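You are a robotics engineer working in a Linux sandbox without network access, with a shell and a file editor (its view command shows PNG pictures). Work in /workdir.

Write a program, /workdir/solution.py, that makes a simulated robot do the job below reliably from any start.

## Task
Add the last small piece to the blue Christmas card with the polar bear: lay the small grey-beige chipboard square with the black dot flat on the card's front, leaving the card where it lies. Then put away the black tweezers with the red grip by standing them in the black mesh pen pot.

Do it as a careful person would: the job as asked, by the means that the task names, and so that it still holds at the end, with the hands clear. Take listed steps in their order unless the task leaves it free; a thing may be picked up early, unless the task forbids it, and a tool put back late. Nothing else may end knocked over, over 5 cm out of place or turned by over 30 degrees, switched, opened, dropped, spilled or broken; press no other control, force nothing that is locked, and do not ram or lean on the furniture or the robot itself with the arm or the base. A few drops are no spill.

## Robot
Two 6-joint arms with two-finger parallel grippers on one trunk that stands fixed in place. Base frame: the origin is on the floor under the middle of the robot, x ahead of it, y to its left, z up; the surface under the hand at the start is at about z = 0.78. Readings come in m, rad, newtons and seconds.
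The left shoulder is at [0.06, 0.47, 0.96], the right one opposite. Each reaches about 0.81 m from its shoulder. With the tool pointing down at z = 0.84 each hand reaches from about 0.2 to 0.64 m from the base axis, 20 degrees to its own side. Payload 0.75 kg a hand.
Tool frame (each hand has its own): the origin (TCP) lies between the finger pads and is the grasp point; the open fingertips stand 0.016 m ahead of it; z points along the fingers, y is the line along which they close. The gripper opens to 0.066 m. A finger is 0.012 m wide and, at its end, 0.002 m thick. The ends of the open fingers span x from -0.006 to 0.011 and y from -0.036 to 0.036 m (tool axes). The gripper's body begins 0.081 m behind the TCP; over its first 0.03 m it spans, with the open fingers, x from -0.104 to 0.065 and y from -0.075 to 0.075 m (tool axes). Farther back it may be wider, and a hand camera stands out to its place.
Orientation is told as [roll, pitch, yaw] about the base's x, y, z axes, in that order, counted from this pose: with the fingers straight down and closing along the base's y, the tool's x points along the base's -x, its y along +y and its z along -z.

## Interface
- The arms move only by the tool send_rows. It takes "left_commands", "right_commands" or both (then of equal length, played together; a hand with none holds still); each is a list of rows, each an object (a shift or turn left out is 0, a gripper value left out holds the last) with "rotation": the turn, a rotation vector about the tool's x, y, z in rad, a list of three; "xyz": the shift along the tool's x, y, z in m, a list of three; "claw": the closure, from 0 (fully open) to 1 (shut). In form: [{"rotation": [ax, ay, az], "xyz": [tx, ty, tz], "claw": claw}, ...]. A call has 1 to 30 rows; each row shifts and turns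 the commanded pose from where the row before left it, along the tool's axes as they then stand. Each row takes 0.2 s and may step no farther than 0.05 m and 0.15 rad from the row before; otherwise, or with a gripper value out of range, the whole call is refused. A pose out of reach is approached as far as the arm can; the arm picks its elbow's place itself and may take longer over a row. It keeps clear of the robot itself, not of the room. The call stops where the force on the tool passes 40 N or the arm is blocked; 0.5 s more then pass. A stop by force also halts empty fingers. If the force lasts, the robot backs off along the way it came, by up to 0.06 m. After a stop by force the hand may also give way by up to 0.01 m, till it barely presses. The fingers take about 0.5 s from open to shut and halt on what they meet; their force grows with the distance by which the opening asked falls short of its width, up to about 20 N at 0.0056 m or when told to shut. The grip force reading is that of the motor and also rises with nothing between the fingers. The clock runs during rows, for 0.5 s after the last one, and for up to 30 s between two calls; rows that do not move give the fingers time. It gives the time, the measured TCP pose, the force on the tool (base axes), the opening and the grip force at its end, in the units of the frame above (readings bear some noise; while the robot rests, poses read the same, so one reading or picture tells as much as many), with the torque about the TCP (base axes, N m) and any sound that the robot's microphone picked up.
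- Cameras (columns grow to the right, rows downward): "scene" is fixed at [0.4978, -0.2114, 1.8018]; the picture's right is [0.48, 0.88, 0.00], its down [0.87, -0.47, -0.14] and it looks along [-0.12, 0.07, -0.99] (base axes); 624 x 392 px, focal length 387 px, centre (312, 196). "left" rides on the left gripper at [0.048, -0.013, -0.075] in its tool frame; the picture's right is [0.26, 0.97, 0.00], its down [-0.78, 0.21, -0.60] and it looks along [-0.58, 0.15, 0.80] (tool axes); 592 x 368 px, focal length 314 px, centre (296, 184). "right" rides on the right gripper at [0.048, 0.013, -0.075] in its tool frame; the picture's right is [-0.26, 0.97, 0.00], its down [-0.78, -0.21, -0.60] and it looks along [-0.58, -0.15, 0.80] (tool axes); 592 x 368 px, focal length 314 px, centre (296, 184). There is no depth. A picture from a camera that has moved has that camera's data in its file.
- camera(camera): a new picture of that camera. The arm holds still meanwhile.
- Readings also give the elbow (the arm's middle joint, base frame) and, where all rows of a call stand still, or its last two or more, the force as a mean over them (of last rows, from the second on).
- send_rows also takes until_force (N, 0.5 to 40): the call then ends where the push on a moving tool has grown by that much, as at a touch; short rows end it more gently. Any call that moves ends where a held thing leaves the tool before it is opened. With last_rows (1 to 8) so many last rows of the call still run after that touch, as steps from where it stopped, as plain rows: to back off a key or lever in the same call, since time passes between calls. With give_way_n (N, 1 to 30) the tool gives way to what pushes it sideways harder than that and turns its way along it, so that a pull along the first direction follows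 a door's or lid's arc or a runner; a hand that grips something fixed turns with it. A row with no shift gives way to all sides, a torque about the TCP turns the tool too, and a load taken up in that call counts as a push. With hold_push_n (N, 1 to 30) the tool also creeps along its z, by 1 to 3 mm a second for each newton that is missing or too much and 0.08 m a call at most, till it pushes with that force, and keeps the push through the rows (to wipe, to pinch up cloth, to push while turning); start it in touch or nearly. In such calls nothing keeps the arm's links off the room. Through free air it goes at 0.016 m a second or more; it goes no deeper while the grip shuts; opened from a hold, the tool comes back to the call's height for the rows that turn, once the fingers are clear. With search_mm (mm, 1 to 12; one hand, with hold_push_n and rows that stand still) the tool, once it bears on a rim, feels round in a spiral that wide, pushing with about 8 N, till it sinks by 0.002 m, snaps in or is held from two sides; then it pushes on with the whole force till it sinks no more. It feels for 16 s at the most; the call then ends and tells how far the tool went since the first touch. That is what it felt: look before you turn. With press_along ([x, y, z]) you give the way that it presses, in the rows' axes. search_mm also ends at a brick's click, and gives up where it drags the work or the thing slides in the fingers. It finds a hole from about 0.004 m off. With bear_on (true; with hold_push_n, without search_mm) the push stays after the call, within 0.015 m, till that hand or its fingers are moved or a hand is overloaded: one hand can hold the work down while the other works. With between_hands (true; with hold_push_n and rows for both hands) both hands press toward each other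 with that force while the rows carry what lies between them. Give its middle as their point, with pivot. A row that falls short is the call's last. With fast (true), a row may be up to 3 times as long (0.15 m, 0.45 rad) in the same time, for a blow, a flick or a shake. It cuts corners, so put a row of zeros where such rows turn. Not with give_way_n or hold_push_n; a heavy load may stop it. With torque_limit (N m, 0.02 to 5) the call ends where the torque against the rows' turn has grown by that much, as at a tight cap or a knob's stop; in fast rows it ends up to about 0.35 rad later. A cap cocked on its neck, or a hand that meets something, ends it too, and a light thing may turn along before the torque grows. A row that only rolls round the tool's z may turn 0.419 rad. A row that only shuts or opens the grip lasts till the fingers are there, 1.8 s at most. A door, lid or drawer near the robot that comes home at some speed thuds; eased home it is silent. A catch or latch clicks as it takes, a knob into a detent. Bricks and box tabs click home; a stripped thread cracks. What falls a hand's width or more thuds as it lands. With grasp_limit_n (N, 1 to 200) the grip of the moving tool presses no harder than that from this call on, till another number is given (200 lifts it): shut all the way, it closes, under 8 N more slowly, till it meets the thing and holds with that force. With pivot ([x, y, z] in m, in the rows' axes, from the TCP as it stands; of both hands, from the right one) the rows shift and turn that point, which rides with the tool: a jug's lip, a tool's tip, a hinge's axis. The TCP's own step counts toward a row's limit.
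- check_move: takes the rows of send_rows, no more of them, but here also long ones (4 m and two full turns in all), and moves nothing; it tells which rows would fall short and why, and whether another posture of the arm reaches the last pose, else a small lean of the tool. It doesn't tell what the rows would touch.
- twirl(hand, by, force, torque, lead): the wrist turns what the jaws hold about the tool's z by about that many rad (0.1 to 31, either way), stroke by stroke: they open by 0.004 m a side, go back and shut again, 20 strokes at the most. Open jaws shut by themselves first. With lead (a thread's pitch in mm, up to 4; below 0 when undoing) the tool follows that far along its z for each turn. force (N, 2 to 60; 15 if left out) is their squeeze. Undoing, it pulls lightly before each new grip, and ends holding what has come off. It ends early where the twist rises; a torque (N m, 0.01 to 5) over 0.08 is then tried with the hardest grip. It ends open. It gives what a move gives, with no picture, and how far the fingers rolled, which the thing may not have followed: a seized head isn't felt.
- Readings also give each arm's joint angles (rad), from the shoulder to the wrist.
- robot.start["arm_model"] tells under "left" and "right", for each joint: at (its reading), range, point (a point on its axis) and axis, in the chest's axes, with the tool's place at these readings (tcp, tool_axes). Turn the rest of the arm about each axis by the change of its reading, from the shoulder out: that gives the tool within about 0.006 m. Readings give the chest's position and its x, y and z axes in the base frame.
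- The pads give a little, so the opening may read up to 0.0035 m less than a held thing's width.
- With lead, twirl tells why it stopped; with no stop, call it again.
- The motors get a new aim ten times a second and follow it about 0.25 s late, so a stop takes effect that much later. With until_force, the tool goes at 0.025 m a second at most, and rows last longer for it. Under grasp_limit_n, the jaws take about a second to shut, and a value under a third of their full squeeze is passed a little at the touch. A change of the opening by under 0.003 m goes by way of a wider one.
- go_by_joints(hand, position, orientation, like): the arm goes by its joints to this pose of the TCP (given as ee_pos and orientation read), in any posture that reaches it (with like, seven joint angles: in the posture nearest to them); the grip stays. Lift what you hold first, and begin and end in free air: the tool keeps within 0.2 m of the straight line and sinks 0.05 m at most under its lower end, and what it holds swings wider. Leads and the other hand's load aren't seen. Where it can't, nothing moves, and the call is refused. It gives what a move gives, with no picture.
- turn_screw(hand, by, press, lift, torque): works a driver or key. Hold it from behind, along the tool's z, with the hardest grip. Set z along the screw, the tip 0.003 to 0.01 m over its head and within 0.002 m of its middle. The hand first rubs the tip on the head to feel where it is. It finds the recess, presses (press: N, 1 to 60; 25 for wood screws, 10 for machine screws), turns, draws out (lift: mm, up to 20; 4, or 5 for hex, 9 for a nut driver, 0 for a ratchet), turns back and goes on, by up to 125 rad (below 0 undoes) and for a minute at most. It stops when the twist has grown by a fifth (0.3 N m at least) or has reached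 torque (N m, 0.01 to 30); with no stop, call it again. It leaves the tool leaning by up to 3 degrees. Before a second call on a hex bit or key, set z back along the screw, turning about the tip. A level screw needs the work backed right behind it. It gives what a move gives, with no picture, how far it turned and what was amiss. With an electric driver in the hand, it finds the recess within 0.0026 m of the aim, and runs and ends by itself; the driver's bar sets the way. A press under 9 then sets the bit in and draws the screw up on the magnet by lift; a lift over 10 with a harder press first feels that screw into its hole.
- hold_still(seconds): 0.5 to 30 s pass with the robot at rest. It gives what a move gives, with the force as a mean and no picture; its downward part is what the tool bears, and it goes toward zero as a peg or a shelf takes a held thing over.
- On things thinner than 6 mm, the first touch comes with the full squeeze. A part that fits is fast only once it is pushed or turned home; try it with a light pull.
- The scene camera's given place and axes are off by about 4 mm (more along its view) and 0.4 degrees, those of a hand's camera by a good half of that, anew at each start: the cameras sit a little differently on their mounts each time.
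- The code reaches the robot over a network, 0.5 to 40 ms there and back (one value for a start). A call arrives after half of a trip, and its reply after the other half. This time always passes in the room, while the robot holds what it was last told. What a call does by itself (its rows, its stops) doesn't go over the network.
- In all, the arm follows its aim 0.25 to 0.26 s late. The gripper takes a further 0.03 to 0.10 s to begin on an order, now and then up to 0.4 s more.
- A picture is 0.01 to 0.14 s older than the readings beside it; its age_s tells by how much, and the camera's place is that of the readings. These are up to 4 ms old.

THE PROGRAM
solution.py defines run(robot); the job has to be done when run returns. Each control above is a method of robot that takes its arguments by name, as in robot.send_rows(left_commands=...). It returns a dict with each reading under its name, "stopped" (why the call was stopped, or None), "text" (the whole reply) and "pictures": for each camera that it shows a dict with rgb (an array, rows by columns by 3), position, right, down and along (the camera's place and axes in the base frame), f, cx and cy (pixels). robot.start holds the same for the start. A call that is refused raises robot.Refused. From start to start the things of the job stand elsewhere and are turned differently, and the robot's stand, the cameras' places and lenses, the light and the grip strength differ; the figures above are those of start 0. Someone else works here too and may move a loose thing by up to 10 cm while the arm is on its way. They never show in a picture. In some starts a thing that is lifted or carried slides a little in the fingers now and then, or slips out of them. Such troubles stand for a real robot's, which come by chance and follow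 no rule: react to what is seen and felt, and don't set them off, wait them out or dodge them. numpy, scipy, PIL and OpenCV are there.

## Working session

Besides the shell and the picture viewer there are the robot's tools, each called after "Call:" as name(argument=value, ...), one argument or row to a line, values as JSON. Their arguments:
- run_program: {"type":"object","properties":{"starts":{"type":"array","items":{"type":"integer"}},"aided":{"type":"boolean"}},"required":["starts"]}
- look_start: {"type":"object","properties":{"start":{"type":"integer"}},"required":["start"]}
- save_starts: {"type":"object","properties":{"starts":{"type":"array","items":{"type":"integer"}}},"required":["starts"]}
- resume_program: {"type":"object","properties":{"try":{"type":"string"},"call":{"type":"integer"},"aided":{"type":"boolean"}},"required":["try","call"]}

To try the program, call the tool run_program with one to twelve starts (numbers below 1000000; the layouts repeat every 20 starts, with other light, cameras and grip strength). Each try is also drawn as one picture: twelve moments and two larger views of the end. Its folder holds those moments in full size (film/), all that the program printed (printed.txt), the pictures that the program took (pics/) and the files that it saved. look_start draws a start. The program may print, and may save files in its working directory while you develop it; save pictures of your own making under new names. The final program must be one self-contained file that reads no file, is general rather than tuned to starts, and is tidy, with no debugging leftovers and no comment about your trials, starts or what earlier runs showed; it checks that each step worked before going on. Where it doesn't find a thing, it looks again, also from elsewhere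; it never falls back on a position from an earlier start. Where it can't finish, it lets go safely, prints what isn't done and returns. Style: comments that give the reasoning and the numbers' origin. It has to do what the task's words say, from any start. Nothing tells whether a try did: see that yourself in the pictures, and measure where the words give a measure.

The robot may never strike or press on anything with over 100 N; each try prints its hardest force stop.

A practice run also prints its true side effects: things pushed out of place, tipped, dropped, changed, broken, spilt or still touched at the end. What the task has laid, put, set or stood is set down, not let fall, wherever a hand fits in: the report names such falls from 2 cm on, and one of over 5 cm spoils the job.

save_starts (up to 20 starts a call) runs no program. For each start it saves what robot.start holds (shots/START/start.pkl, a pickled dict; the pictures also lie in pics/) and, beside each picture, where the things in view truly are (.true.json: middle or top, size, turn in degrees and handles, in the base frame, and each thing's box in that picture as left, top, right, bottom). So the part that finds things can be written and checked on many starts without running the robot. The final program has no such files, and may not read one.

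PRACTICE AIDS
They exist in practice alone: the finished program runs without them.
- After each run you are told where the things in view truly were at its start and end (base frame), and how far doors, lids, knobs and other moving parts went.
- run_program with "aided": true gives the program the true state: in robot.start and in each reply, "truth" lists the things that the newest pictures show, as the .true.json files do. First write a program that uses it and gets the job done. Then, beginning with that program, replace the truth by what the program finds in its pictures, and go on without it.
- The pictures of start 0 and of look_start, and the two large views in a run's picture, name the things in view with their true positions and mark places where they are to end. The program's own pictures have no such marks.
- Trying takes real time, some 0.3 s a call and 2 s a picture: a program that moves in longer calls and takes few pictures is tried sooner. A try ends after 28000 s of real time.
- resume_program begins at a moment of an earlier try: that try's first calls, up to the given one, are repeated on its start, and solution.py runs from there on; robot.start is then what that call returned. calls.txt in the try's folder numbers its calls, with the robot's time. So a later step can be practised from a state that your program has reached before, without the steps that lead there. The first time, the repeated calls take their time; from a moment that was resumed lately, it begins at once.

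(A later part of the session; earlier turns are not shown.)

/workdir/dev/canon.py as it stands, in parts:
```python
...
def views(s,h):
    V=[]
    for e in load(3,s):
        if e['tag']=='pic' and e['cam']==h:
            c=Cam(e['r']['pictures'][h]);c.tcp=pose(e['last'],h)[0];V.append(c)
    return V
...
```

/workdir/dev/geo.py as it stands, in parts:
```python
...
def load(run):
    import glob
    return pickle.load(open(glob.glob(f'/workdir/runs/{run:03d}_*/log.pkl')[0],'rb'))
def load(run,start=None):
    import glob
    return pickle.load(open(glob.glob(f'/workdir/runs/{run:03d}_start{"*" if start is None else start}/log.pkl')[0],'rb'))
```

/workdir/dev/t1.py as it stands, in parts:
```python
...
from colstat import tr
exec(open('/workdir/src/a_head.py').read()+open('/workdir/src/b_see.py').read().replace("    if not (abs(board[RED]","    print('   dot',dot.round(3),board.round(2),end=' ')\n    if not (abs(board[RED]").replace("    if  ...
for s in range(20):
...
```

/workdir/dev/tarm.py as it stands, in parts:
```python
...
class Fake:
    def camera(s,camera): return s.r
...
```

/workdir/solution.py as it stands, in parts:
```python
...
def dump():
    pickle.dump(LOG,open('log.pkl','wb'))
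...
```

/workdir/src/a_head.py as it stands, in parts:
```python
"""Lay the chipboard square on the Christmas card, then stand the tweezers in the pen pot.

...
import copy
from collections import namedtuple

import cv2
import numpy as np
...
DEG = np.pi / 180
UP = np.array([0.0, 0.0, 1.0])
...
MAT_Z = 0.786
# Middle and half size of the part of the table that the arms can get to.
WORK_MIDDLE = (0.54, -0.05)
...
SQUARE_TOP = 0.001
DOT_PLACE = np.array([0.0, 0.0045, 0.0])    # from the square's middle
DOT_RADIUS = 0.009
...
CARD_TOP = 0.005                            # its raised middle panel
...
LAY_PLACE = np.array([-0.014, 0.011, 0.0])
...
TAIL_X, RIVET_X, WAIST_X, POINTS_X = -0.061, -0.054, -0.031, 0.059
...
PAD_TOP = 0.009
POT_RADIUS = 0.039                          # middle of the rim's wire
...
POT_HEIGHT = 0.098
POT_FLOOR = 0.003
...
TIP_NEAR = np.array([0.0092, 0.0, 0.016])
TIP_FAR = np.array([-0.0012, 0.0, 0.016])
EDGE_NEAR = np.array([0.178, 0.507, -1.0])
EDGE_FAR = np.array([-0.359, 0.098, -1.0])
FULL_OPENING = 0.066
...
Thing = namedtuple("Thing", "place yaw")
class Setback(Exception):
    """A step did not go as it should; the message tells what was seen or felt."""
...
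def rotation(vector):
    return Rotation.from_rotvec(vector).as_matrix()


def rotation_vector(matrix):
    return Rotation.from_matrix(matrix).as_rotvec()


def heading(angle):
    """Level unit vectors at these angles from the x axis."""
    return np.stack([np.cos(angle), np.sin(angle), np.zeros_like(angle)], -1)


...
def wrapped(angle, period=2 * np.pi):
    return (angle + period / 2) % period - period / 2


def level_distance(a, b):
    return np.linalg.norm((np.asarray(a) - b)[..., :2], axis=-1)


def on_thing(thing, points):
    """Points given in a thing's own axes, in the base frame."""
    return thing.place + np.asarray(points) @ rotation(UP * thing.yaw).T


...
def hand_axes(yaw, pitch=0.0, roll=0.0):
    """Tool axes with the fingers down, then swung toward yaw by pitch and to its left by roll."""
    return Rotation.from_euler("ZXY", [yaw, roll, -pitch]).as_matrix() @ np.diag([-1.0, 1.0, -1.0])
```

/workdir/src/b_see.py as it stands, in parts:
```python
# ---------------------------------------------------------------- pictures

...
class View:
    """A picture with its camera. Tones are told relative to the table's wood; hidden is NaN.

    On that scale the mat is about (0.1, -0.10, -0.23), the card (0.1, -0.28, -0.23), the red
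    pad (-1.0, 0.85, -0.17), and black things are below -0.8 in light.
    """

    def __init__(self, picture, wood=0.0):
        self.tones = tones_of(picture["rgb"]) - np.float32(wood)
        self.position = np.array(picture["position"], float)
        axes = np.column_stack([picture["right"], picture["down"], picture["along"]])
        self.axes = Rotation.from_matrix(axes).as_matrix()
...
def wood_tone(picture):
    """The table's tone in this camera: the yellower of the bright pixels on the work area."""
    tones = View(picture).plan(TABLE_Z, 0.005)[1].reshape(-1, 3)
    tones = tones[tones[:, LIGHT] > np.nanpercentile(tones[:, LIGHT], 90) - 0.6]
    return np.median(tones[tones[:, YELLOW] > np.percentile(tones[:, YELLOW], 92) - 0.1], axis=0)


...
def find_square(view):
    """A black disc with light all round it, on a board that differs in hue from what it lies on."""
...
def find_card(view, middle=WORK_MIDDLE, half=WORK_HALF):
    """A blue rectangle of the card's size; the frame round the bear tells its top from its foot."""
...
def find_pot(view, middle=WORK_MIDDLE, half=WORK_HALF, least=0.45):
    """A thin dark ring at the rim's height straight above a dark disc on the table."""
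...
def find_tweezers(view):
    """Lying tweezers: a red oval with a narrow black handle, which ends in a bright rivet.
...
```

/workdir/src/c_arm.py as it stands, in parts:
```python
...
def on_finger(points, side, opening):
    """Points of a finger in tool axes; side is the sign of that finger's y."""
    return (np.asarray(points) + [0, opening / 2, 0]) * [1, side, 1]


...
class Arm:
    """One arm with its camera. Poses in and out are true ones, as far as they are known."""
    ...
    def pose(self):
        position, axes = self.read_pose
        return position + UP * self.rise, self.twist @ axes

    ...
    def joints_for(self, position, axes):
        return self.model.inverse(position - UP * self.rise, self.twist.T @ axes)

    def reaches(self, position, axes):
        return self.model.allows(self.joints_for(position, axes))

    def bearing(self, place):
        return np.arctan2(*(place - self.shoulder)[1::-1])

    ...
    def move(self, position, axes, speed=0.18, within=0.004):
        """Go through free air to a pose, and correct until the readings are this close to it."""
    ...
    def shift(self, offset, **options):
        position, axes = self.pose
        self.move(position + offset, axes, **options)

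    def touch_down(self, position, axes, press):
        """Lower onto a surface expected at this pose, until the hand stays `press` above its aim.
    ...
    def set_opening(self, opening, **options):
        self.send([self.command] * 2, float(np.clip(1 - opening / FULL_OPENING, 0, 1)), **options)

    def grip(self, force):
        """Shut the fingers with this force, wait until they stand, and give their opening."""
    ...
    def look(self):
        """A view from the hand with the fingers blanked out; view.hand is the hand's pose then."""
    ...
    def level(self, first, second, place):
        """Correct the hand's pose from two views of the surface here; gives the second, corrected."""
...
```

View /tmp/a.png

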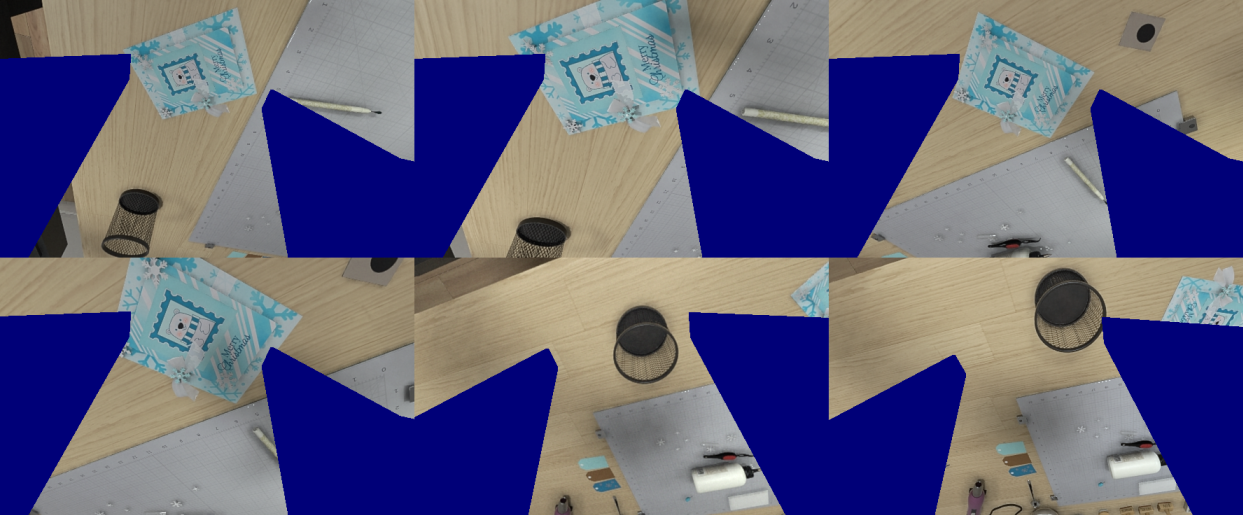

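```bash
cd /workdir; cat > src/d_job.py <<'E'

# ---------------------------------------------------------------- choosing poses

# Where the hand looks from before a grasp, from the grasp pose in tool axes: two views far
# enough apart to level it by, and one from just above. At the tweezers the hand keeps farther
# back, so that its open fingers stay above the things on the mat.
SQUARE_VIEWS = np.array([[0.03, 0, -0.10], [0, 0, -0.055], [0, 0, -0.013]])
TWEEZERS_VIEWS = np.array([[0.04, 0, -0.13], [0.025, 0, -0.075], [0.006, 0, -0.02]])
CARRY_HEIGHT = 0.03     # of the square: over flat things, yet only a short fall if it slips


def touching(place, axes):
    """The TCP's position when the fingertips stand on a level surface at this place."""
    corners = np.array([TIP_NEAR, TIP_FAR]) @ axes.T
    # An upright finger stands on its whole end, a leaning one on its lower corner.
    weights = np.exp(-corners[:, 2] / 0.003)
    return place - np.r_[weights @ corners[:, :2] / weights.sum(), corners[:, 2].min()]


def pot_clearance(position, axes, opening, pot):
    """The gap between the pot and the fingers' edges or the front of the gripper's body."""
    if pot is None:
        return np.inf
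    body = np.mgrid[-0.104:0.065:8j, -0.075:0.075:7j, -0.081:-0.081:1j].reshape(3, -1).T
    back = np.linspace(0.02, 0.1, 9)[:, None]
    edges = np.vstack([TIP_NEAR + back * EDGE_NEAR, TIP_FAR + back * EDGE_FAR])
    points = position + np.vstack([body] + [on_finger(edges, side, opening) for side in (-1, 1)]) @ axes.T
    gaps = [level_distance(points, pot.place) - POT_RADIUS, points[:, 2] - pot.place[2] - POT_HEIGHT]
    return np.hypot(*np.maximum(gaps, 0)).min()


def strain(arm, position, axes, offsets):
    """A cost that grows as the elbow straightens and the wrist rolls; infinite out of reach.

    The poses at these offsets have to be in reach too, as has one 1 cm farther from the shoulder.
    """
    offsets = np.vstack([offsets, heading(arm.bearing(position)) * 0.01, np.zeros(3)])
    if not all(arm.reaches(position + offset, axes) for offset in offsets[::-1]):
        return np.inf
    joints = arm.joints_for(position, axes)
    return 0.6 * max(0, 0.9 - joints[2]) + 0.15 * abs(joints[3]) + 0.1 * joints[5] ** 2


def plan_square(arms, square, goal, pot):
    """The arm, and its axes for taking the square and for laying it at the goal; or None.

    The hand may lean to reach farther, by the same angle at both ends so that the square stays
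    flat. If it can, it lays the square in line with the goal.
    """
    def cost(arm, place, axes):
        position = touching(place, axes)
        if pot_clearance(position, axes, FULL_OPENING, pot) < 0.015:
            return np.inf
        return strain(arm, position, axes, SQUARE_VIEWS[:1] @ axes.T)

    best, plan = np.inf, None
    for pitch, arm in product(np.array([0, 10, 20, 28, 35]) * DEG, arms):
        if pitch > best:
            break
        take = min((cost(arm, square.place, hand_axes(square.yaw + turn, pitch)), square.yaw + turn)
                   for turn in np.arange(0, 360, 90) * DEG)
        if take[0] == np.inf:
            continue
        lay = min((cost(arm, goal.place, hand_axes(goal.yaw + turn, pitch)) + abs(wrapped(turn, 90 * DEG)),
                   goal.yaw + turn) for turn in np.arange(0, 360, 15) * DEG)
        if pitch + take[0] + lay[0] < best:
            best, plan = pitch + take[0] + lay[0], (arm, hand_axes(take[1], pitch), hand_axes(lay[1], pitch))
    return plan


def waist_of(tweezers):
    return on_thing(tweezers, [WAIST_X, 0, 0])


def plan_tweezers(arms, tweezers, pot):
    """The arm and its axes for taking the tweezers by their waist.

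    The more the fingers lean toward the points, the less the hand has to swing to stand the
    tweezers up; beyond 35 degrees the hand's camera comes too near the table. Leaning sideways
    lengthens the reach, but lifts one fingertip off the mat.
    """
    best, plan = np.inf, None
    for arm, pitch, roll in product(arms, np.array([35, 25, 15, 5]) * DEG, np.arange(-25, 26, 5) * DEG):
        axes = hand_axes(tweezers.yaw, pitch, roll)
        position = touching(waist_of(tweezers), axes)
        cost = strain(arm, position, axes, TWEEZERS_VIEWS[:2] @ axes.T) - 2 * pitch + 0.5 * abs(roll)
        cost += 5 * level_distance(pot.place, arm.shoulder)
        if cost < best and pot_clearance(position, axes, FULL_OPENING, pot) > 0.015:
            best, plan = cost, (arm, axes)
    if plan is None:
        raise Setback("the tweezers are out of reach")
    return plan


def plan_standing(arm, along, points, pot):
    """Tool axes that stand the tweezers in the pot, given their way and their points in tool axes.

    They lean by 10 degrees or a little more, away from the hand, which then swings less far.
    """
    best, plan = np.inf, None
    for lean, yaw in product(np.array([10, 15, 20]) * DEG, np.arange(0, 360, 15) * DEG):
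        stance = hand_axes(yaw, lean)
        axes = Rotation.align_vectors(stance.T[[2, 1]], [along, [0, 1, 0]], [1000, 1])[0].as_matrix()
        position = pot.place + heading(yaw) * 0.045 * np.sin(lean) + UP * POT_FLOOR - axes @ points
        cost = strain(arm, position, axes, [UP * (POT_HEIGHT + 0.03)]) + 2 * lean
        if cost < best and pot_clearance(position, axes, 0.025, pot) > 0.002:
            best, plan = cost, (position - pot.place, axes)
    if plan is None:
        raise Setback("the pot is out of reach")
    return plan


# ---------------------------------------------------------------- the job

class Job:
    def __init__(self, robot):
        self.robot = robot
        self.arms = [Arm(robot, "left"), Arm(robot, "right")]
        self.wood = wood_tone(robot.start["pictures"]["scene"])
        self.pot = None
        self.taken_from = None      # the arm and its pose where it took what it holds

    def scene(self):
        return View(self.robot.camera(camera="scene")["pictures"]["scene"], self.wood)

    def travel(self, arm, position, axes, height):
        """Cross the table with the TCP at least this high."""
        start, start_axes = arm.pose
        if start[2] < height - 0.02:
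            arm.move(np.r_[start[:2], height], start_axes, within=0.02)
        if position[2] < height - 0.02:
            arm.move(np.r_[position[:2], height], axes, within=0.02)
        arm.move(position, axes)

    def park(self, arm):
        """Rest in front of the shoulder, out of the fixed camera's view of the work."""
        position, axes = arm.pose
        rest = arm.shoulder + [0.19, 0.05 * np.sign(arm.shoulder[1]), 0.14]
        if np.linalg.norm(position - rest) > 0.03:
            if position[2] < SAFE_Z:
                arm.move(position - axes[:, 2] * (SAFE_Z - position[2]) / -axes[2, 2], axes, within=0.02)
            arm.move(rest, hand_axes(0.0), within=0.02)

    def find(self, finder, name, scene):
        """Find a thing in the fixed camera's picture, or else look round with each hand."""
        thing = finder(scene) or finder(self.scene())
        for arm in self.arms:
            for inward in (30 * DEG, 60 * DEG):
                if thing is None:
                    yaw = -inward * np.sign(arm.shoulder[1])
                    arm.move(arm.shoulder + heading(yaw) * 0.4 + UP * 0.05, hand_axes(yaw), within=0.02)
                    thing = finder(arm.look())
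            self.park(arm)
        if thing is None:
            raise Setback(f"no camera shows {name}")
        return thing

    def take(self, arm, finder, thing, axes, spot, views, opening, force):
        """Close in on a thing by the hand's camera, stand the fingers beside its spot, and grip."""
        def grasp(seen):
            turned = rotation(UP * wrapped(seen.yaw - thing.yaw, 90 * DEG)) @ axes
            return touching(on_thing(seen, spot), turned), turned

        def look_from(offset, seen, **options):
            position, turned = grasp(seen)
            arm.move(position + turned @ offset, turned, **options)
            return arm.look()

        def found_again(view, before, within):
            seen = finder(view)
            if seen is None or level_distance(on_thing(seen, spot), on_thing(before, spot)) > within:
                raise Setback("it is not where it was seen before")
            return seen

        position, _ = grasp(thing)
        above = position + axes @ views[0]
        arm.move(above - axes[:, 2] * max(0.01, (SAFE_Z - above[2]) / -axes[2, 2]), axes, within=0.02)
        first = look_from(views[0], thing)
        seen = found_again(first, thing, 0.035)
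        second = look_from(views[1], seen)
        seen = found_again(arm.level(first, second, seen.place), seen, 0.025)
        arm.set_opening(opening)
        for _ in range(3):
            seen = found_again(look_from(views[2], seen, speed=0.08, within=0.002), seen, 0.012)
            position, turned = grasp(seen)
            if level_distance(arm.pose[0], position + turned @ views[2]) < 0.0025:
                break
        arm.touch_down(position, turned, 0.004)
        trace(arm, "down")
        self.taken_from = arm, *arm.pose
        return arm.grip(force), seen

    def place_square(self):
        scene = self.scene()
        square = self.find(find_square, "the square", scene)
        card = self.find(find_card, "the card", scene)
        self.pot = find_pot(scene)
        goal = Thing(on_thing(card, LAY_PLACE + UP * CARD_TOP), card.yaw)
        plan = plan_square(self.arms, square, goal, self.pot)
        if plan is None:
            raise Setback("no arm reaches both the square and the card")
        arm, take_axes, lay_axes = plan
        width, _ = self.take(arm, find_square, square, take_axes, np.zeros(3), SQUARE_VIEWS, 0.05, 7)
        if not 0.028 < width < 0.04:
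            raise Setback(f"the fingers closed to {width * 1000:.0f} mm")
        arm.shift(UP * CARRY_HEIGHT, speed=0.05)
        trace(arm, "lifted")
        arm.move(touching(goal.place, lay_axes) + UP * CARRY_HEIGHT, lay_axes, speed=0.12)
        print("card", card, find_card(arm.look(), card.place, 0.2))
        arm.move(touching(goal.place, lay_axes) + UP * 0.008, lay_axes, speed=0.05)
        arm.touch_down(touching(goal.place, lay_axes), lay_axes, 0.003)
        arm.set_opening(width + 0.01)
        self.taken_from = None
        trace(arm, "released")
        arm.shift(UP * 0.02, speed=0.05)
        arm.set_opening(FULL_OPENING)
        arm.move(touching(goal.place, lay_axes) + lay_axes @ [0.05, 0, -0.12], lay_axes)
        view = arm.look()
        print(find_square(view), find_card(view, card.place, 0.2))
        self.park(arm)

    def stow_tweezers(self):
        scene = self.scene()
        tweezers = self.find(find_tweezers, "the tweezers", scene)
        pot = self.pot = self.find(find_pot, "the pot", scene)
        arm, axes = plan_tweezers(self.arms, tweezers, pot)
        width, seen = self.take(arm, find_tweezers, tweezers, axes, np.array([WAIST_X, 0, 0]), TWEEZERS_VIEWS, 0.02, 200)
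        if not 0.002 < width < 0.015:
            raise Setback(f"the fingers closed to {width * 1000:.0f} mm")
        position, axes = arm.pose
        along = axes.T @ heading(seen.yaw) * [1, 0, 1]
        points = axes.T @ (on_thing(seen, [POINTS_X, 0, PAD_TOP / 2]) - position) * [1, 0, 1]
        trace(arm, "gripped")
        arm.shift(axes @ TWEEZERS_VIEWS[1], speed=0.06)
        trace(arm, "lifted")
        offset, stance = plan_standing(arm, along, points, pot)
        over = UP * (POT_HEIGHT + 0.025)
        arm.move(np.r_[(0.6 * arm.pose[0] + 0.4 * pot.place)[:2], (pot.place + offset + over)[2]], axes, within=0.02)
        trace(arm, "half")
        arm.move(pot.place + offset + over, stance)
        trace(arm, "over")
        pot = find_pot(arm.look(), pot.place, 0.16, 0.2)
        print("pot", self.pot, pot)
        arm.move(pot.place + offset + over, stance)
        arm.move(pot.place + offset + UP * 0.06, stance, speed=0.08)
        trace(arm, "in")
        arm.move(pot.place + offset + UP * 0.004, stance, speed=0.05)
        trace(arm, "low")
        arm.set_opening(0.025)
        self.taken_from = None
        trace(arm, "released")
        arm.shift(-stance[:, 2] * 0.04, speed=0.05)
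        arm.shift(UP * 0.05)
        arm.set_opening(FULL_OPENING)
        trace(arm, "out")
        self.park(arm)

    def let_go(self):
        for arm in self.arms:
            if arm.opening < 0.06:
                arm.set_opening(arm.opening + 0.012)
            self.park(arm)
            arm.set_opening(FULL_OPENING)


def run(robot):
    job = Job(robot)
    for step in (job.place_square, job.stow_tweezers):
        for _ in range(2):
            try:
                job.let_go()
                step()
                break
            except Setback as why:
                print("Setback:", why)
E
python3 - <<'E'
import re
p='/workdir/src/a_head.py';s=open(p).read()
s=s.replace("from collections import namedtuple\n","from collections import namedtuple\nfrom itertools import product\n")
s=s.replace("# Middle and half size","SAFE_Z = 0.93       # with the TCP this high, the fingers pass 3 cm over the pot, the tallest thing\n# Middle and half size")
open(p,'w').write(s)
E
cat > src/z_dev.py <<'E'


# ================================================================ DEV ONLY
import pickle, time as _time, traceback
np.set_printoptions(suppress=True, linewidth=200, precision=4)
LOG = []
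def _truth(r):
    o = []
    for t in r.get("truth", []):
        if t["name"] in ("chipboard square", "tweezers", "pen pot", "card front"):
            k = (tuple(t["centre"]), t.get("yaw"), t.get("tilt"), t.get("now"))
            if _truth.last.get(t["name"]) != k:
                o.append(f"{t['name'][:8]}{list(k[0])} y{k[1]} t{k[2]}" + (f" now{k[3]}" if k[3] else ""))
            _truth.last[t["name"]] = k
    return " ".join(o)
_truth.last = {}
class _Spy:
    def __init__(s, robot):
        s.r = robot; s.start = robot.start; s.Refused = robot.Refused; s.n = 0
        LOG.append(dict(tag="start", r=robot.start)); s.last = robot.start
    def __getattr__(s, name):
        def call(**kw):
            r = getattr(s.r, name)(**kw); s.n += 1
            if name != "camera": s.last = r
            LOG.append(dict(tag="pic" if name == "camera" else name, r=r, kw=kw, cam=kw.get("camera"), last=s.last, n=s.n))
            return r
        return call
def _wrap(name):
    f = getattr(Arm, name)
    def g(self, *a, **k):
        n0 = self.robot.n; res = "!"
        try:
            res = f(self, *a, **k); return res
        finally:
            p, R = self.pose; o = ""
            if name in ("move", "touch_down"):
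                o = f"to {np.round(a[0], 4)} err {((p - a[0]) * 1e3).round(1)} deg {(rotation_vector(R @ a[1].T) / DEG).round(1)} F {self.reply[self.side + '_ft_force']}"
            if name == "level": o = f"twist {(rotation_vector(self.twist) / DEG).round(1)} rise {self.rise * 1e3:.1f}"
            if name == "look":
                LOG[-1].update(twist=self.twist, rise=self.rise, mount=self.mount)
            print(f"#{self.robot.n}({self.robot.n - n0}) t{self.reply['time_s']} {self.side[0]} {name} {o} w{self.opening * 1e3:.1f}/{self.reply[self.side + '_grasp_force']}",
                  "!" if res is "!" else "", _truth(LOG[-1]["r"]))
    setattr(Arm, name, g)
for _n in ("move", "touch_down", "grip", "level", "look", "set_opening"): _wrap(_n)
def _wrapf(name):
    f = globals()[name]
    def g(*a, **k):
        r = f(*a, **k)
        print("   ", name, None if r is None else f"{(r.place * 1e3).round(1)} y{r.yaw / DEG:.1f}" if isinstance(r, Thing) else r)
        return r
    globals()[name] = g
for _n in ("find_square", "find_card", "find_pot", "find_tweezers"): _wrapf(_n)
def trace(arm, tag):
    print("--", tag); arm.look()
_run = run
def run(robot):
    print(_truth(robot.start))
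    try: _run(_Spy(robot))
    except Exception: print(traceback.format_exc())
    finally: pickle.dump(LOG, open("log.pkl", "wb"))
E
sed -i 's/"!" if res is "!" else ""/"!" if isinstance(res, str) else ""/' src/z_dev.py
cat > build.sh <<'E'
#!/bin/bash
# ./build.sh dev  -> with tracing;  ./build.sh -> final
cd /workdir; cat src/a_head.py src/b_see.py src/c_arm.py src/d_job.py > solution.py
[ "$1" = dev ] && cat src/z_dev.py >> solution.py
python3 -c "import solution"; wc -l solution.py
E
chmod +x build.sh; ./build.sh dev
cat > dev/tplan.py <<'E'
from tarm import *
exec(open('/workdir/src/d_job.py').read())
from colstat import tr
def ypr(a):
    e=Rotation.from_matrix(a@np.diag([-1.,1,-1])).as_euler('ZXY',degrees=True);return (round(e[0]),round(-e[2]),round(e[1]))
if __name__=='__main__':
  for s in range(20):
    F=Fake();F.start=pickle.load(open(f'/workdir/shots/{s}/start.pkl','rb'))
    J=Job(F);v=View(F.start['pictures']['scene'],J.wood)
    sq,cd,pot,tw=find_square(v),find_card(v),find_pot(v),find_tweezers(v)
    t=time.time();o=[s]
    if sq and cd:
        goal=Thing(on_thing(cd,LAY_PLACE+UP*CARD_TOP),cd.yaw);p=plan_square(J.arms,sq,goal,pot)
        o+=[p and (p[0].side,ypr(p[1]),ypr(p[2]),round(wrapped(ypr(p[2])[0]-cd.yaw/DEG,90)),p[0].joints_for(touching(goal.place,p[2]),p[2]).round(2)),round(time.time()-t,1)]
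    if pot:
        t=time.time();a,ax=plan_tweezers(J.arms,tw,pot);pos=touching(waist_of(tw),ax)
        off,st=plan_standing(a,ax.T@heading(tw.yaw),ax.T@(on_thing(tw,[POINTS_X,0,.0045])-pos),pot)
        o+=[a.side,ypr(ax),a.joints_for(pos,ax).round(2),ypr(st),a.joints_for(pot.place+off,st).round(2),round(time.time()-t,1)]
    print(*o)
E
cd dev; python3 tplan.py
```

```text
1049 solution.pyTraceback (most recent call last):
  File "/workdir/dev/tplan.py", line 17, in <module>
    off,st=plan_standing(a,ax.T@heading(tw.yaw),ax.T@(on_thing(tw,[POINTS_X,0,.0045])-pos),pot)
           ~~~~~~~~~~~~~^^^^^^^^^^^^^^^^^^^^^^^^^^^^^^^^^^^^^^^^^^^^^^^^^^^^^^^^^^^^^^^^^^^^^^^
  File "<string>", line 109, in plan_standing
tarm.Setback: the pot is out of reach
```

```bash
cd /workdir/dev; cat > t2.py <<'E'
from tplan import *
F=Fake();F.start=pickle.load(open(f'/workdir/shots/0/start.pkl','rb'))
J=Job(F);v=View(F.start['pictures']['scene'],J.wood)
pot,tw=find_pot(v),find_tweezers(v)
arm,ax=plan_tweezers(J.arms,tw,pot);pos=touching(waist_of(tw),ax)
print(arm.side,ypr(ax),arm.joints_for(pos,ax),arm.model.limits,arm.shoulder)
along,points=ax.T@heading(tw.yaw),ax.T@(on_thing(tw,[POINTS_X,0,.0045])-pos);print(along,points)
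for lean, yaw in product(np.array([10]) * DEG, np.arange(0, 360, 30) * DEG):
    stance = hand_axes(yaw, lean)
    axes = Rotation.align_vectors(stance.T[[2, 1]], [along, [0, 1, 0]], [1000, 1])[0].as_matrix()
    position = pot.place + heading(yaw) * 0.045 * np.sin(lean) + UP * POT_FLOOR - axes @ points
    print(round(yaw/DEG),ypr(axes),position.round(3),arm.joints_for(position,axes).round(2),arm.joints_for(position+UP*.128,axes).round(2),pot_clearance(position, axes, 0.025, pot).round(4))
for p in (35,25,15):
  for r in (-10,-15,-20,-25):
    ax=hand_axes(tw.yaw,p*DEG,r*DEG);pos=touching(waist_of(tw),ax);print(p,r,arm.joints_for(pos,ax).round(2),strain(arm,pos,ax,TWEEZERS_VIEWS[:2]@ax.T))
E
python3 t2.py
```

```text
right (76, 35, -15) [ 0.24683105  1.01613306  0.91328775  0.61262525  0.79140389 -1.51691532] [[-2.95433  2.95433]
 [-1.71514  1.12173]
 [ 0.45     3.00669]
 [-2.95433  2.95433]
 [ 0.25     2.03   ]
 [-2.95433  2.95433]] [ 0.059906 -0.470012  0.9599  ]
[-0.81915204 -0.          0.57357644] [-0.0679379  -0.00097411  0.0646439 ]
0 (0, -45, 0) [ 0.411 -0.279  0.877] [0.37 0.77 1.2  0.27 1.91 0.36] [0.37 0.65 0.98 0.33 2.24 0.48] 0.0
30 (30, -45, 0) [ 0.41  -0.276  0.877] [ 0.51  0.82  1.1  -0.01  2.01 -0.02] [ 0.51  0.71  0.86 -0.01  2.35 -0.02] 0.0
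60 (60, -45, 0) [ 0.408 -0.275  0.877] [ 0.65  0.76  1.22 -0.29  1.9  -0.39] [ 0.65  0.64  1.   -0.35  2.22 -0.51] 0.0
90 (90, -45, 0) [ 0.405 -0.275  0.877] [ 0.77  0.62  1.48 -0.53  1.64 -0.67] [ 0.77  0.46  1.29 -0.57  1.93 -0.85] 0.0
120 (120, -45, 0) [ 0.402 -0.276  0.877] [ 0.86  0.44  1.8  -0.76  1.31 -0.87] [ 0.86  0.25  1.63 -0.73  1.58 -1.12] 0.0
150 (150, -45, 0) [ 0.401 -0.278  0.877] [ 0.88  0.26  2.12 -1.05  0.94 -1.01] [ 0.88  0.01  1.94 -0.85  1.18 -1.4 ] 0.0
180 (180, -45, 0) [ 0.401 -0.281  0.877] [ 0.76  0.1   2.37 -1.49  0.51 -1.07] [ 0.76 -0.2   2.18 -0.83  0.72 -1.86] 0.0
210 (-150, -45, 0) [ 0.402 -0.284  0.877] [0.49 0.03 2.47 2.95 0.15 0.16] [ 0.49 -0.29  2.26  0.07  0.38  3.05] 0.0
240 (-120, -45, 0) [ 0.404 -0.285  0.877] [0.22 0.11 2.35 1.44 0.55 1.07] [ 0.22 -0.18  2.16  0.85  0.76  1.8 ] 0.0
270 (-90, -45, 0) [ 0.407 -0.285  0.877] [0.12 0.28 2.09 1.02 0.97 1.  ] [0.12 0.04 1.91 0.84 1.22 1.38] 0.0
300 (-60, -45, 0) [ 0.41  -0.284  0.877] [0.15 0.46 1.76 0.74 1.34 0.86] [0.15 0.27 1.59 0.72 1.61 1.1 ] 0.0
330 (-30, -45, 0) [ 0.411 -0.282  0.877] [0.24 0.64 1.44 0.52 1.67 0.65] [0.24 0.48 1.26 0.56 1.96 0.83] 0.0
35 -10 [ 0.23  1.08  0.77  0.59  0.93 -1.43] inf
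35 -15 [ 0.25  1.02  0.91  0.61  0.79 -1.52] 0.32199699697891454
35 -20 [ 0.26  0.97  1.03  0.65  0.66 -1.61] 0.35759251826523475
35 -25 [ 0.27  0.93  1.13  0.71  0.53 -1.73] 0.40468892251956395
25 -10 [ 0.29  1.14  0.59  0.33  1.07 -1.2 ] inf
25 -15 [ 0.3   1.05  0.79  0.32  0.89 -1.24] 0.2705106029875237
25 -20 [ 0.32  0.99  0.93  0.3   0.73 -1.27] 0.2072477378407985
25 -25 [ 0.33  0.94  1.05  0.28  0.58 -1.29] 0.2086241379966352
15 -10 [ 0.34  1.32  0.2   0.13  1.34 -1.03] inf
15 -15 [ 0.35  1.15  0.56  0.09  1.08 -1.04] inf
15 -20 [ 0.37  1.05  0.77  0.03  0.89 -1.03] 0.1902634167977662
15 -25 [ 0.39  0.99  0.91 -0.04  0.74 -0.98] 0.10304653351232124
```

```bash
cd /workdir; python3 - <<'E'
p='/workdir/src/d_job.py';s=open(p).read()
s=s.replace("gaps = [level_distance(points, pot.place) - POT_RADIUS,","gaps = [abs(level_distance(points, pot.place) - POT_RADIUS),")
s=s.replace("The gap between the pot and","The gap between the pot's wall and").replace("pot_clearance(position, axes, 0.025, pot) > 0.002","pot_clearance(position, axes, 0.025, pot) > 0.005")
open(p,'w').write(s)
E
cd dev; python3 t2.py | sed -n 9,11p; python3 tplan.py
```

```text
30 (30, -45, 0) [ 0.41  -0.276  0.877] [ 0.51  0.82  1.1  -0.01  2.01 -0.02] [ 0.51  0.71  0.86 -0.01  2.35 -0.02] 0.0049
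60 (60, -45, 0) [ 0.408 -0.275  0.877] [ 0.65  0.76  1.22 -0.29  1.9  -0.39] [ 0.65  0.64  1.   -0.35  2.22 -0.51] 0.0049
90 (90, -45, 0) [ 0.405 -0.275  0.877] [ 0.77  0.62  1.48 -0.53  1.64 -0.67] [ 0.77  0.46  1.29 -0.57  1.93 -0.85] 0.0049
0 ('right', (29, 0, 0), (86, 0, 0), 0, array([ 0.84,  0.59,  1.6 , -0.  ,  0.95, -0.66])) 0.0 right (76, 35, -15) [ 0.25  1.02  0.91  0.61  0.79 -1.52] (75, -40, 0) [ 0.69  0.64  1.41 -0.38  1.69 -0.54] 0.1
1 ('left', (-38, 0, 0), (-54, 0, 0), 0, array([0.97, 0.96, 0.9 , 0.  , 1.29, 0.02])) 0.0 right (76, 35, -15) [ 0.26  1.04  0.87  0.59  0.8  -1.48] (0, -40, 0) [0.37 0.54 1.59 0.23 1.68 0.31] 0.1
2 ('left', (-22, 0, 0), (-76, 0, 0), 0, array([ 0.92,  1.04,  0.74, -0.  ,  1.37, -0.41])) 0.0 right (76, 35, -15) [ 0.25  1.04  0.86  0.6   0.81 -1.49] (45, -40, 0) [ 0.43  0.48  1.68 -0.23  1.64 -0.3 ] 0.1
3 ('left', (-90, 20, 0), (-84, 20, 0), 0, array([ 0.99,  1.02,  0.8 ,  0.18,  1.01, -0.55])) 0.2 right (76, 35, -15) [ 0.26  1.01  0.92  0.6   0.78 -1.49] (15, -40, 0) [0.52 0.51 1.64 0.16 1.67 0.21] 0.1
4 ('left', (-55, 0, 0), (-62, 0, 0), 0, array([ 0.96,  0.88,  1.04, -0.  ,  1.22, -0.12])) 0.0 right (78, 35, -15) [ 0.25  1.    0.94  0.63  0.79 -1.55] (-30, -40, 0) [0.16 0.59 1.5  0.42 1.63 0.58] 0.1
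5 ('left', (-17, 20, 0), (-76, 20, 0), 0, array([ 0.91,  0.97,  0.91,  0.17,  0.95, -0.49])) 0.1 right (76, 35, -15) [ 0.26  1.06  0.82  0.58  0.82 -1.46] (-30, -40, 0) [0.33 0.77 1.15 0.51 1.7  0.79] 0.1
6 ('left', (-26, 10, 0), (-60, 10, 0), 0, array([ 1.  ,  0.89,  1.03,  0.01,  1.05, -0.05])) 0.0 right (76, 35, -10) [ 0.24  1.04  0.84  0.6   0.9  -1.44] (-30, -40, 0) [0.02 0.62 1.43 0.34 1.7  0.48] 0.1
7 ('left', (-7, 20, 0), (-22, 20, 0), 0, array([ 1.01,  1.02,  0.8 , -0.23,  1.04,  0.71])) 0.1 right (76, 35, -20) [ 0.36  1.02  0.92  0.54  0.65 -1.42] (75, -40, 0) [ 0.84  0.49  1.68 -0.3   1.62 -0.39] 0.1
8 ('right', (45, 28, 0), (-40, 28, 0), 0, array([ 0.96,  0.64,  1.59, -0.58,  1.03,  1.99])) 0.1 right (76, 35, -10) [ 0.25  1.05  0.83  0.6   0.9  -1.43] (75, -40, 0) [ 0.61  0.69  1.3  -0.43  1.7  -0.64] 0.1
9 ('left', (0, 0, 0), (-12, 0, 0), 0, array([0.95, 0.93, 0.94, 0.  , 1.27, 0.74])) 0.0 right (77, 35, -15) [ 0.26  1.05  0.85  0.59  0.81 -1.49] (0, -40, 0) [0.51 0.6  1.48 0.32 1.69 0.44] 0.1
10 ('left', (-73, 0, 0), (-54, 0, 0), 0, array([ 0.86,  0.75,  1.31, -0.  ,  1.09, -0.08])) 0.0 right (76, 35, -20) [ 0.36  1.04  0.89  0.54  0.66 -1.41] (-30, -40, 0) [0.12 0.61 1.46 0.4  1.66 0.56] 0.1
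11 ('left', (-40, 0, 0), (-78, 0, 0), 0, array([ 0.97,  0.82,  1.17, -0.  ,  1.16, -0.39])) 0.0 right (76, 35, -10) [ 0.23  1.05  0.84  0.6   0.9  -1.45] (-15, -40, 0) [0.39 0.62 1.44 0.41 1.66 0.57] 0.1
12 ('left', (-4, 0, 0), (-20, 0, 0), 0, array([0.96, 0.95, 0.91, 0.  , 1.28, 0.61])) 0.0 right (77, 35, -15) [ 0.25  1.02  0.9   0.61  0.8  -1.52] (-30, -40, 0) [0.06 0.55 1.57 0.36 1.63 0.49] 0.1
13 ('left', (-26, 0, 0), (-14, 0, 0), 0, array([0.88, 0.83, 1.14, 0.  , 1.17, 0.64])) 0.0 right (77, 35, -15) [ 0.26  1.01  0.92  0.61  0.79 -1.51] (-15, -40, 0) [0.3  0.6  1.47 0.35 1.68 0.49] 0.1
14 ('left', (-15, 0, 0), (-86, 0, 0), 0, array([ 0.97,  1.03,  0.74, -0.  ,  1.37, -0.53])) 0.0 right (76, 35, -15) [ 0.25  1.    0.94  0.62  0.78 -1.52] (0, -40, 0) [0.18 0.49 1.67 0.12 1.67 0.15] 0.1
15 ('left', (-87, 0, 0), (-64, 0, 0), 0, array([ 0.96,  1.03,  0.75, -0.  ,  1.36, -0.16])) 0.0 right (76, 35, -15) [ 0.26  1.01  0.94  0.61  0.77 -1.5 ] (45, -40, 0) [ 0.61  0.47  1.7  -0.12  1.65 -0.15] 0.1
16 ('left', (-60, 0, 0), (-38, 0, 0), 0, array([0.93, 0.89, 1.03, 0.  , 1.22, 0.27])) 0.1 right (77, 35, -20) [ 0.36  1.03  0.91  0.55  0.66 -1.43] (60, -40, 0) [ 0.51  0.59  1.49 -0.34  1.68 -0.47] 0.2
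17 ('left', (-69, 20, 0), (-68, 20, 0), 0, array([ 1.03,  0.98,  0.89,  0.07,  0.93, -0.18])) 0.1 right (76, 35, -15) [ 0.27  1.03  0.89  0.59  0.79 -1.48] (-15, -40, 0) [0.32 0.55 1.57 0.36 1.63 0.49] 0.1
18 ('left', (-5, 10, 0), (-18, 10, 0), 0, array([ 0.95,  0.98,  0.85, -0.11,  1.17,  0.67])) 0.1 right (75, 35, -15) [ 0.24  1.02  0.91  0.6   0.78 -1.49] (30, -40, 0) [ 0.3   0.49  1.68 -0.14  1.66 -0.19] 0.2
19 ('left', (-61, 10, 0), (-22, 10, 0), 0, array([ 1.06,  1.01,  0.8 , -0.12,  1.2 ,  0.71])) 0.0 right (77, 35, -10) [ 0.25  1.04  0.85  0.6   0.9  -1.45] (90, -40, 0) [ 0.78  0.68  1.33 -0.48  1.66 -0.7 ] 0.1
```

```bash
cd /workdir; ./build.sh dev
```

```text
1049 solution.py
```

Call:
run_program(
  starts=[4],
  aided=true,
)

```text
start 4: the program ran to its end; ended at 117 s after 80 calls; force stops 0; side effects: none; picture: runs/004_start4/film.png
truly, at the start (base frame, m): chipboard square middle [0.397, 0.176, 0.781], turned -56.0 degrees; tweezers middle [0.688, -0.189, 0.791], turned -99.0 degrees; pen pot middle [0.422, -0.325, 0.829], turned -126.0 degrees; card front middle [0.393, 0.021, 0.782], turned to -0.0 degrees (shut 0.0, open 172.0); ribbon bow middle [0.406, -0.007, 0.786], turned to -0.0 degrees (shut -4.0, open 60.0); ribbon bow middle [0.428, -0.028, 0.783], turned to -4.5 degrees (shut -9.0, open 60.0); pointed paper snowflake middle [0.608, -0.33, 0.786], turned -82.0 degrees; pick cap middle [0.641, -0.23, 0.791], turned 69.0 degrees; feathery paper snowflake middle [0.637, -0.182, 0.786], turned -72.0 degrees; wax pick middle [0.587, 0.013, 0.79], turned 99.0 degrees; pointed paper snowflake middle [0.661, -0.228, 0.786], turned -70.0 degrees; tweezer grip middle [0.686, -0.196, 0.796], turned to -0.0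 degrees (shut 0.0, open 4.0)
truly, at the end (base frame, m): chipboard square middle [0.374, 0.022, 0.785], turned -64.0 degrees; christmas card middle [0.391, 0.02, 0.78], turned 117.0 degrees; tweezers middle [0.41, -0.446, 0.784], turned -74.0 degrees; pen pot middle [0.422, -0.325, 0.829], turned -126.0 degrees; tweezer grip middle [0.411, -0.453, 0.79], turned to -0.0 degrees (shut 0.0, open 4.0); card offcut middle [0.525, 0.594, 0.784], turned -95.0 degrees; scrap tray middle [0.525, 0.63, 0.792], turned -90.0 degrees
truly, parts that move: card front turns from 0 (shut) to 172 (open) degrees: -0 at the start, -0 to -0 on the way, -0 at the end; ribbon bow turns from -4 (shut) to 60 (open) degrees: -0 at the start, -2.9 to -0 on the way, -2.9 at the end; ribbon bow turns from -9 (shut) to 60 (open) degrees: -4.5 at the start, -4.5 to -4.2 on the way, -4.2 at the end; tweezer grip turns from 0 (shut) to 4 (open) degrees: -0 at the start, -0 to 0.8 on the way, -0 at the end; sequin box lid turns from 0 (shut) to 150 (open) degrees: -0 at the start, -0 to -0 on the way, -0 at the end; ribbon bow turns from -4 (shut) to 60 (open) degrees: -3.8 at the start, -3.8 to -3.8 on the way, -3.8 at the end; ribbon bow turns from -9 (shut) to 60 (open) degrees: -3.9 at the start, -3.9 to -3.9 on the way, -3.9 at the end; ribbon bow turns from -4 (shut) to 60 (open) degrees: -3.8 at the start, -3.8 to -3.8 on the way, -3.8 at the end
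3 -0.3 -0.2] deg [-0.3 -0.3  0.4] F [-27.4, -7.4, 3.9] w20.0/0.0  
#55(1) t84.0 r look  w20.0/0.0  
    find_tweezers [ 689.4 -175.9  786. ] y75.1
#56(1) t87.6 r touch_down to [ 0.6763 -0.2073  0.8038] err [ 4.  -3.4  5.1] deg [-0.1 -0.5 -0.3] F [-29.2, -10.7, 10.3] w20.0/1.0  
-- down
#57(1) t87.6 r look  w20.0/1.0  
#58(1) t88.8 r set_opening  w10.0/32.9  tweezers[0.69, -0.185, 0.791] y-94.0 t3
#59(1) t89.7 r set_opening  w10.0/32.9  
#59(2) t89.7 r grip  w10.0/32.9  
-- gripped
#60(1) t89.7 r look  w10.0/32.9  
#62(2) t94.6 r move to [ 0.6509 -0.2647  0.8529] err [-0.6  1.7 -0.3] deg [ 0.1  0.1 -0.1] F [24.1, 5.6, -6.7] w9.6/32.7  tweezers[0.661, -0.243, 0.835] y-94.0 t4
-- lifted
#63(1) t94.6 r look  w9.6/32.7  
#64(1) t96.8 r move to [ 0.5574 -0.2898  0.9983] err [-0.3 -0.2  1.3] deg [0.  0.3 0. ] F [19.4, 3.4, -0.2] w9.6/32.8  tweezers[0.567, -0.268, 0.983] y-94.0 t4
-- half
#65(1) t96.8 r look  w9.6/32.8  
#66(1) t101.2 r move to [ 0.4203 -0.326   0.9983] err [-1.6 -1.  -2.5] deg [-0.2  0.6  0.2] F [3.4, 1.9, 4.9] w9.6/33.2  tweezers[0.409, -0.33, 0.953] y-93.0 t72
-- over
#67(1) t101.2 r look  w9.6/33.2  tweezers[0.409, -0.331, 0.953] y-93.0 t72
#68(1) t101.2 r look  w9.6/33.2  
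    find_pot [ 428. -420.  780.] y0.0
pot Thing(place=array([ 0.418, -0.33 ,  0.78 ]), yaw=0.0) Thing(place=array([ 0.428, -0.42 ,  0.78 ]), yaw=0.0)
#69(1) t103.0 r move to [ 0.4303 -0.416   0.9983] err [-1.5  0.8  1. ] deg [ 0.1 -0.  -0. ] F [19.0, 8.8, 0.2] w9.6/32.9  tweezers[0.42, -0.419, 0.956] y-96.0 t71
#70(1) t104.9 r move to [ 0.4303 -0.416   0.9353] err [-0.4 -0.1 -0.7] deg [ 0.  -0.   0.1] F [3.0, 2.3, 5.9] w9.6/32.8  tweezers[0.42, -0.419, 0.891] y-96.0 t71
-- in
#71(1) t104.9 r look  w9.6/32.8  
#72(1) t107.1 r move to [ 0.4303 -0.416   0.8793] err [-0.3  0.  -0.6] deg [ 0.1 -0.  -0. ] F [3.6, 1.0, 5.7] w9.6/32.7  tweezers[0.42, -0.419, 0.835] y-97.0 t71
-- low
#73(1) t107.1 r look  w9.6/32.7  
#74(1) t108.2 r set_opening  w24.8/0.1  tweezers[0.41, -0.446, 0.784] y-74.0 t0
-- released
#75(1) t108.2 r look  w24.8/0.1  
#76(1) t110.6 r move to [ 0.4428 -0.3941  0.9088] err [-0.6 -0.2 -1. ] deg [-0.  -0.4 -0.2] F [-16.4, -9.0, 0.2] w24.8/0.0  
#77(1) t112.0 r move to [ 0.4422 -0.3943  0.9578] err [0.8 0.7 1.5] deg [0.  0.1 0. ] F [-1.0, -1.3, -8.7] w24.8/0.0  
#78(1) t113.1 r set_opening  w66.0/0.1  
-- out
#79(1) t113.1 r look  w66.0/0.1  
#80(1) t116.8 r move to [ 0.2498 -0.5199  1.1   ] err [-0.5 -1.   1.6] deg [-0.2 -0.2 -0.1] F [11.2, -1.5, 6.8] w66.0/0.1
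```

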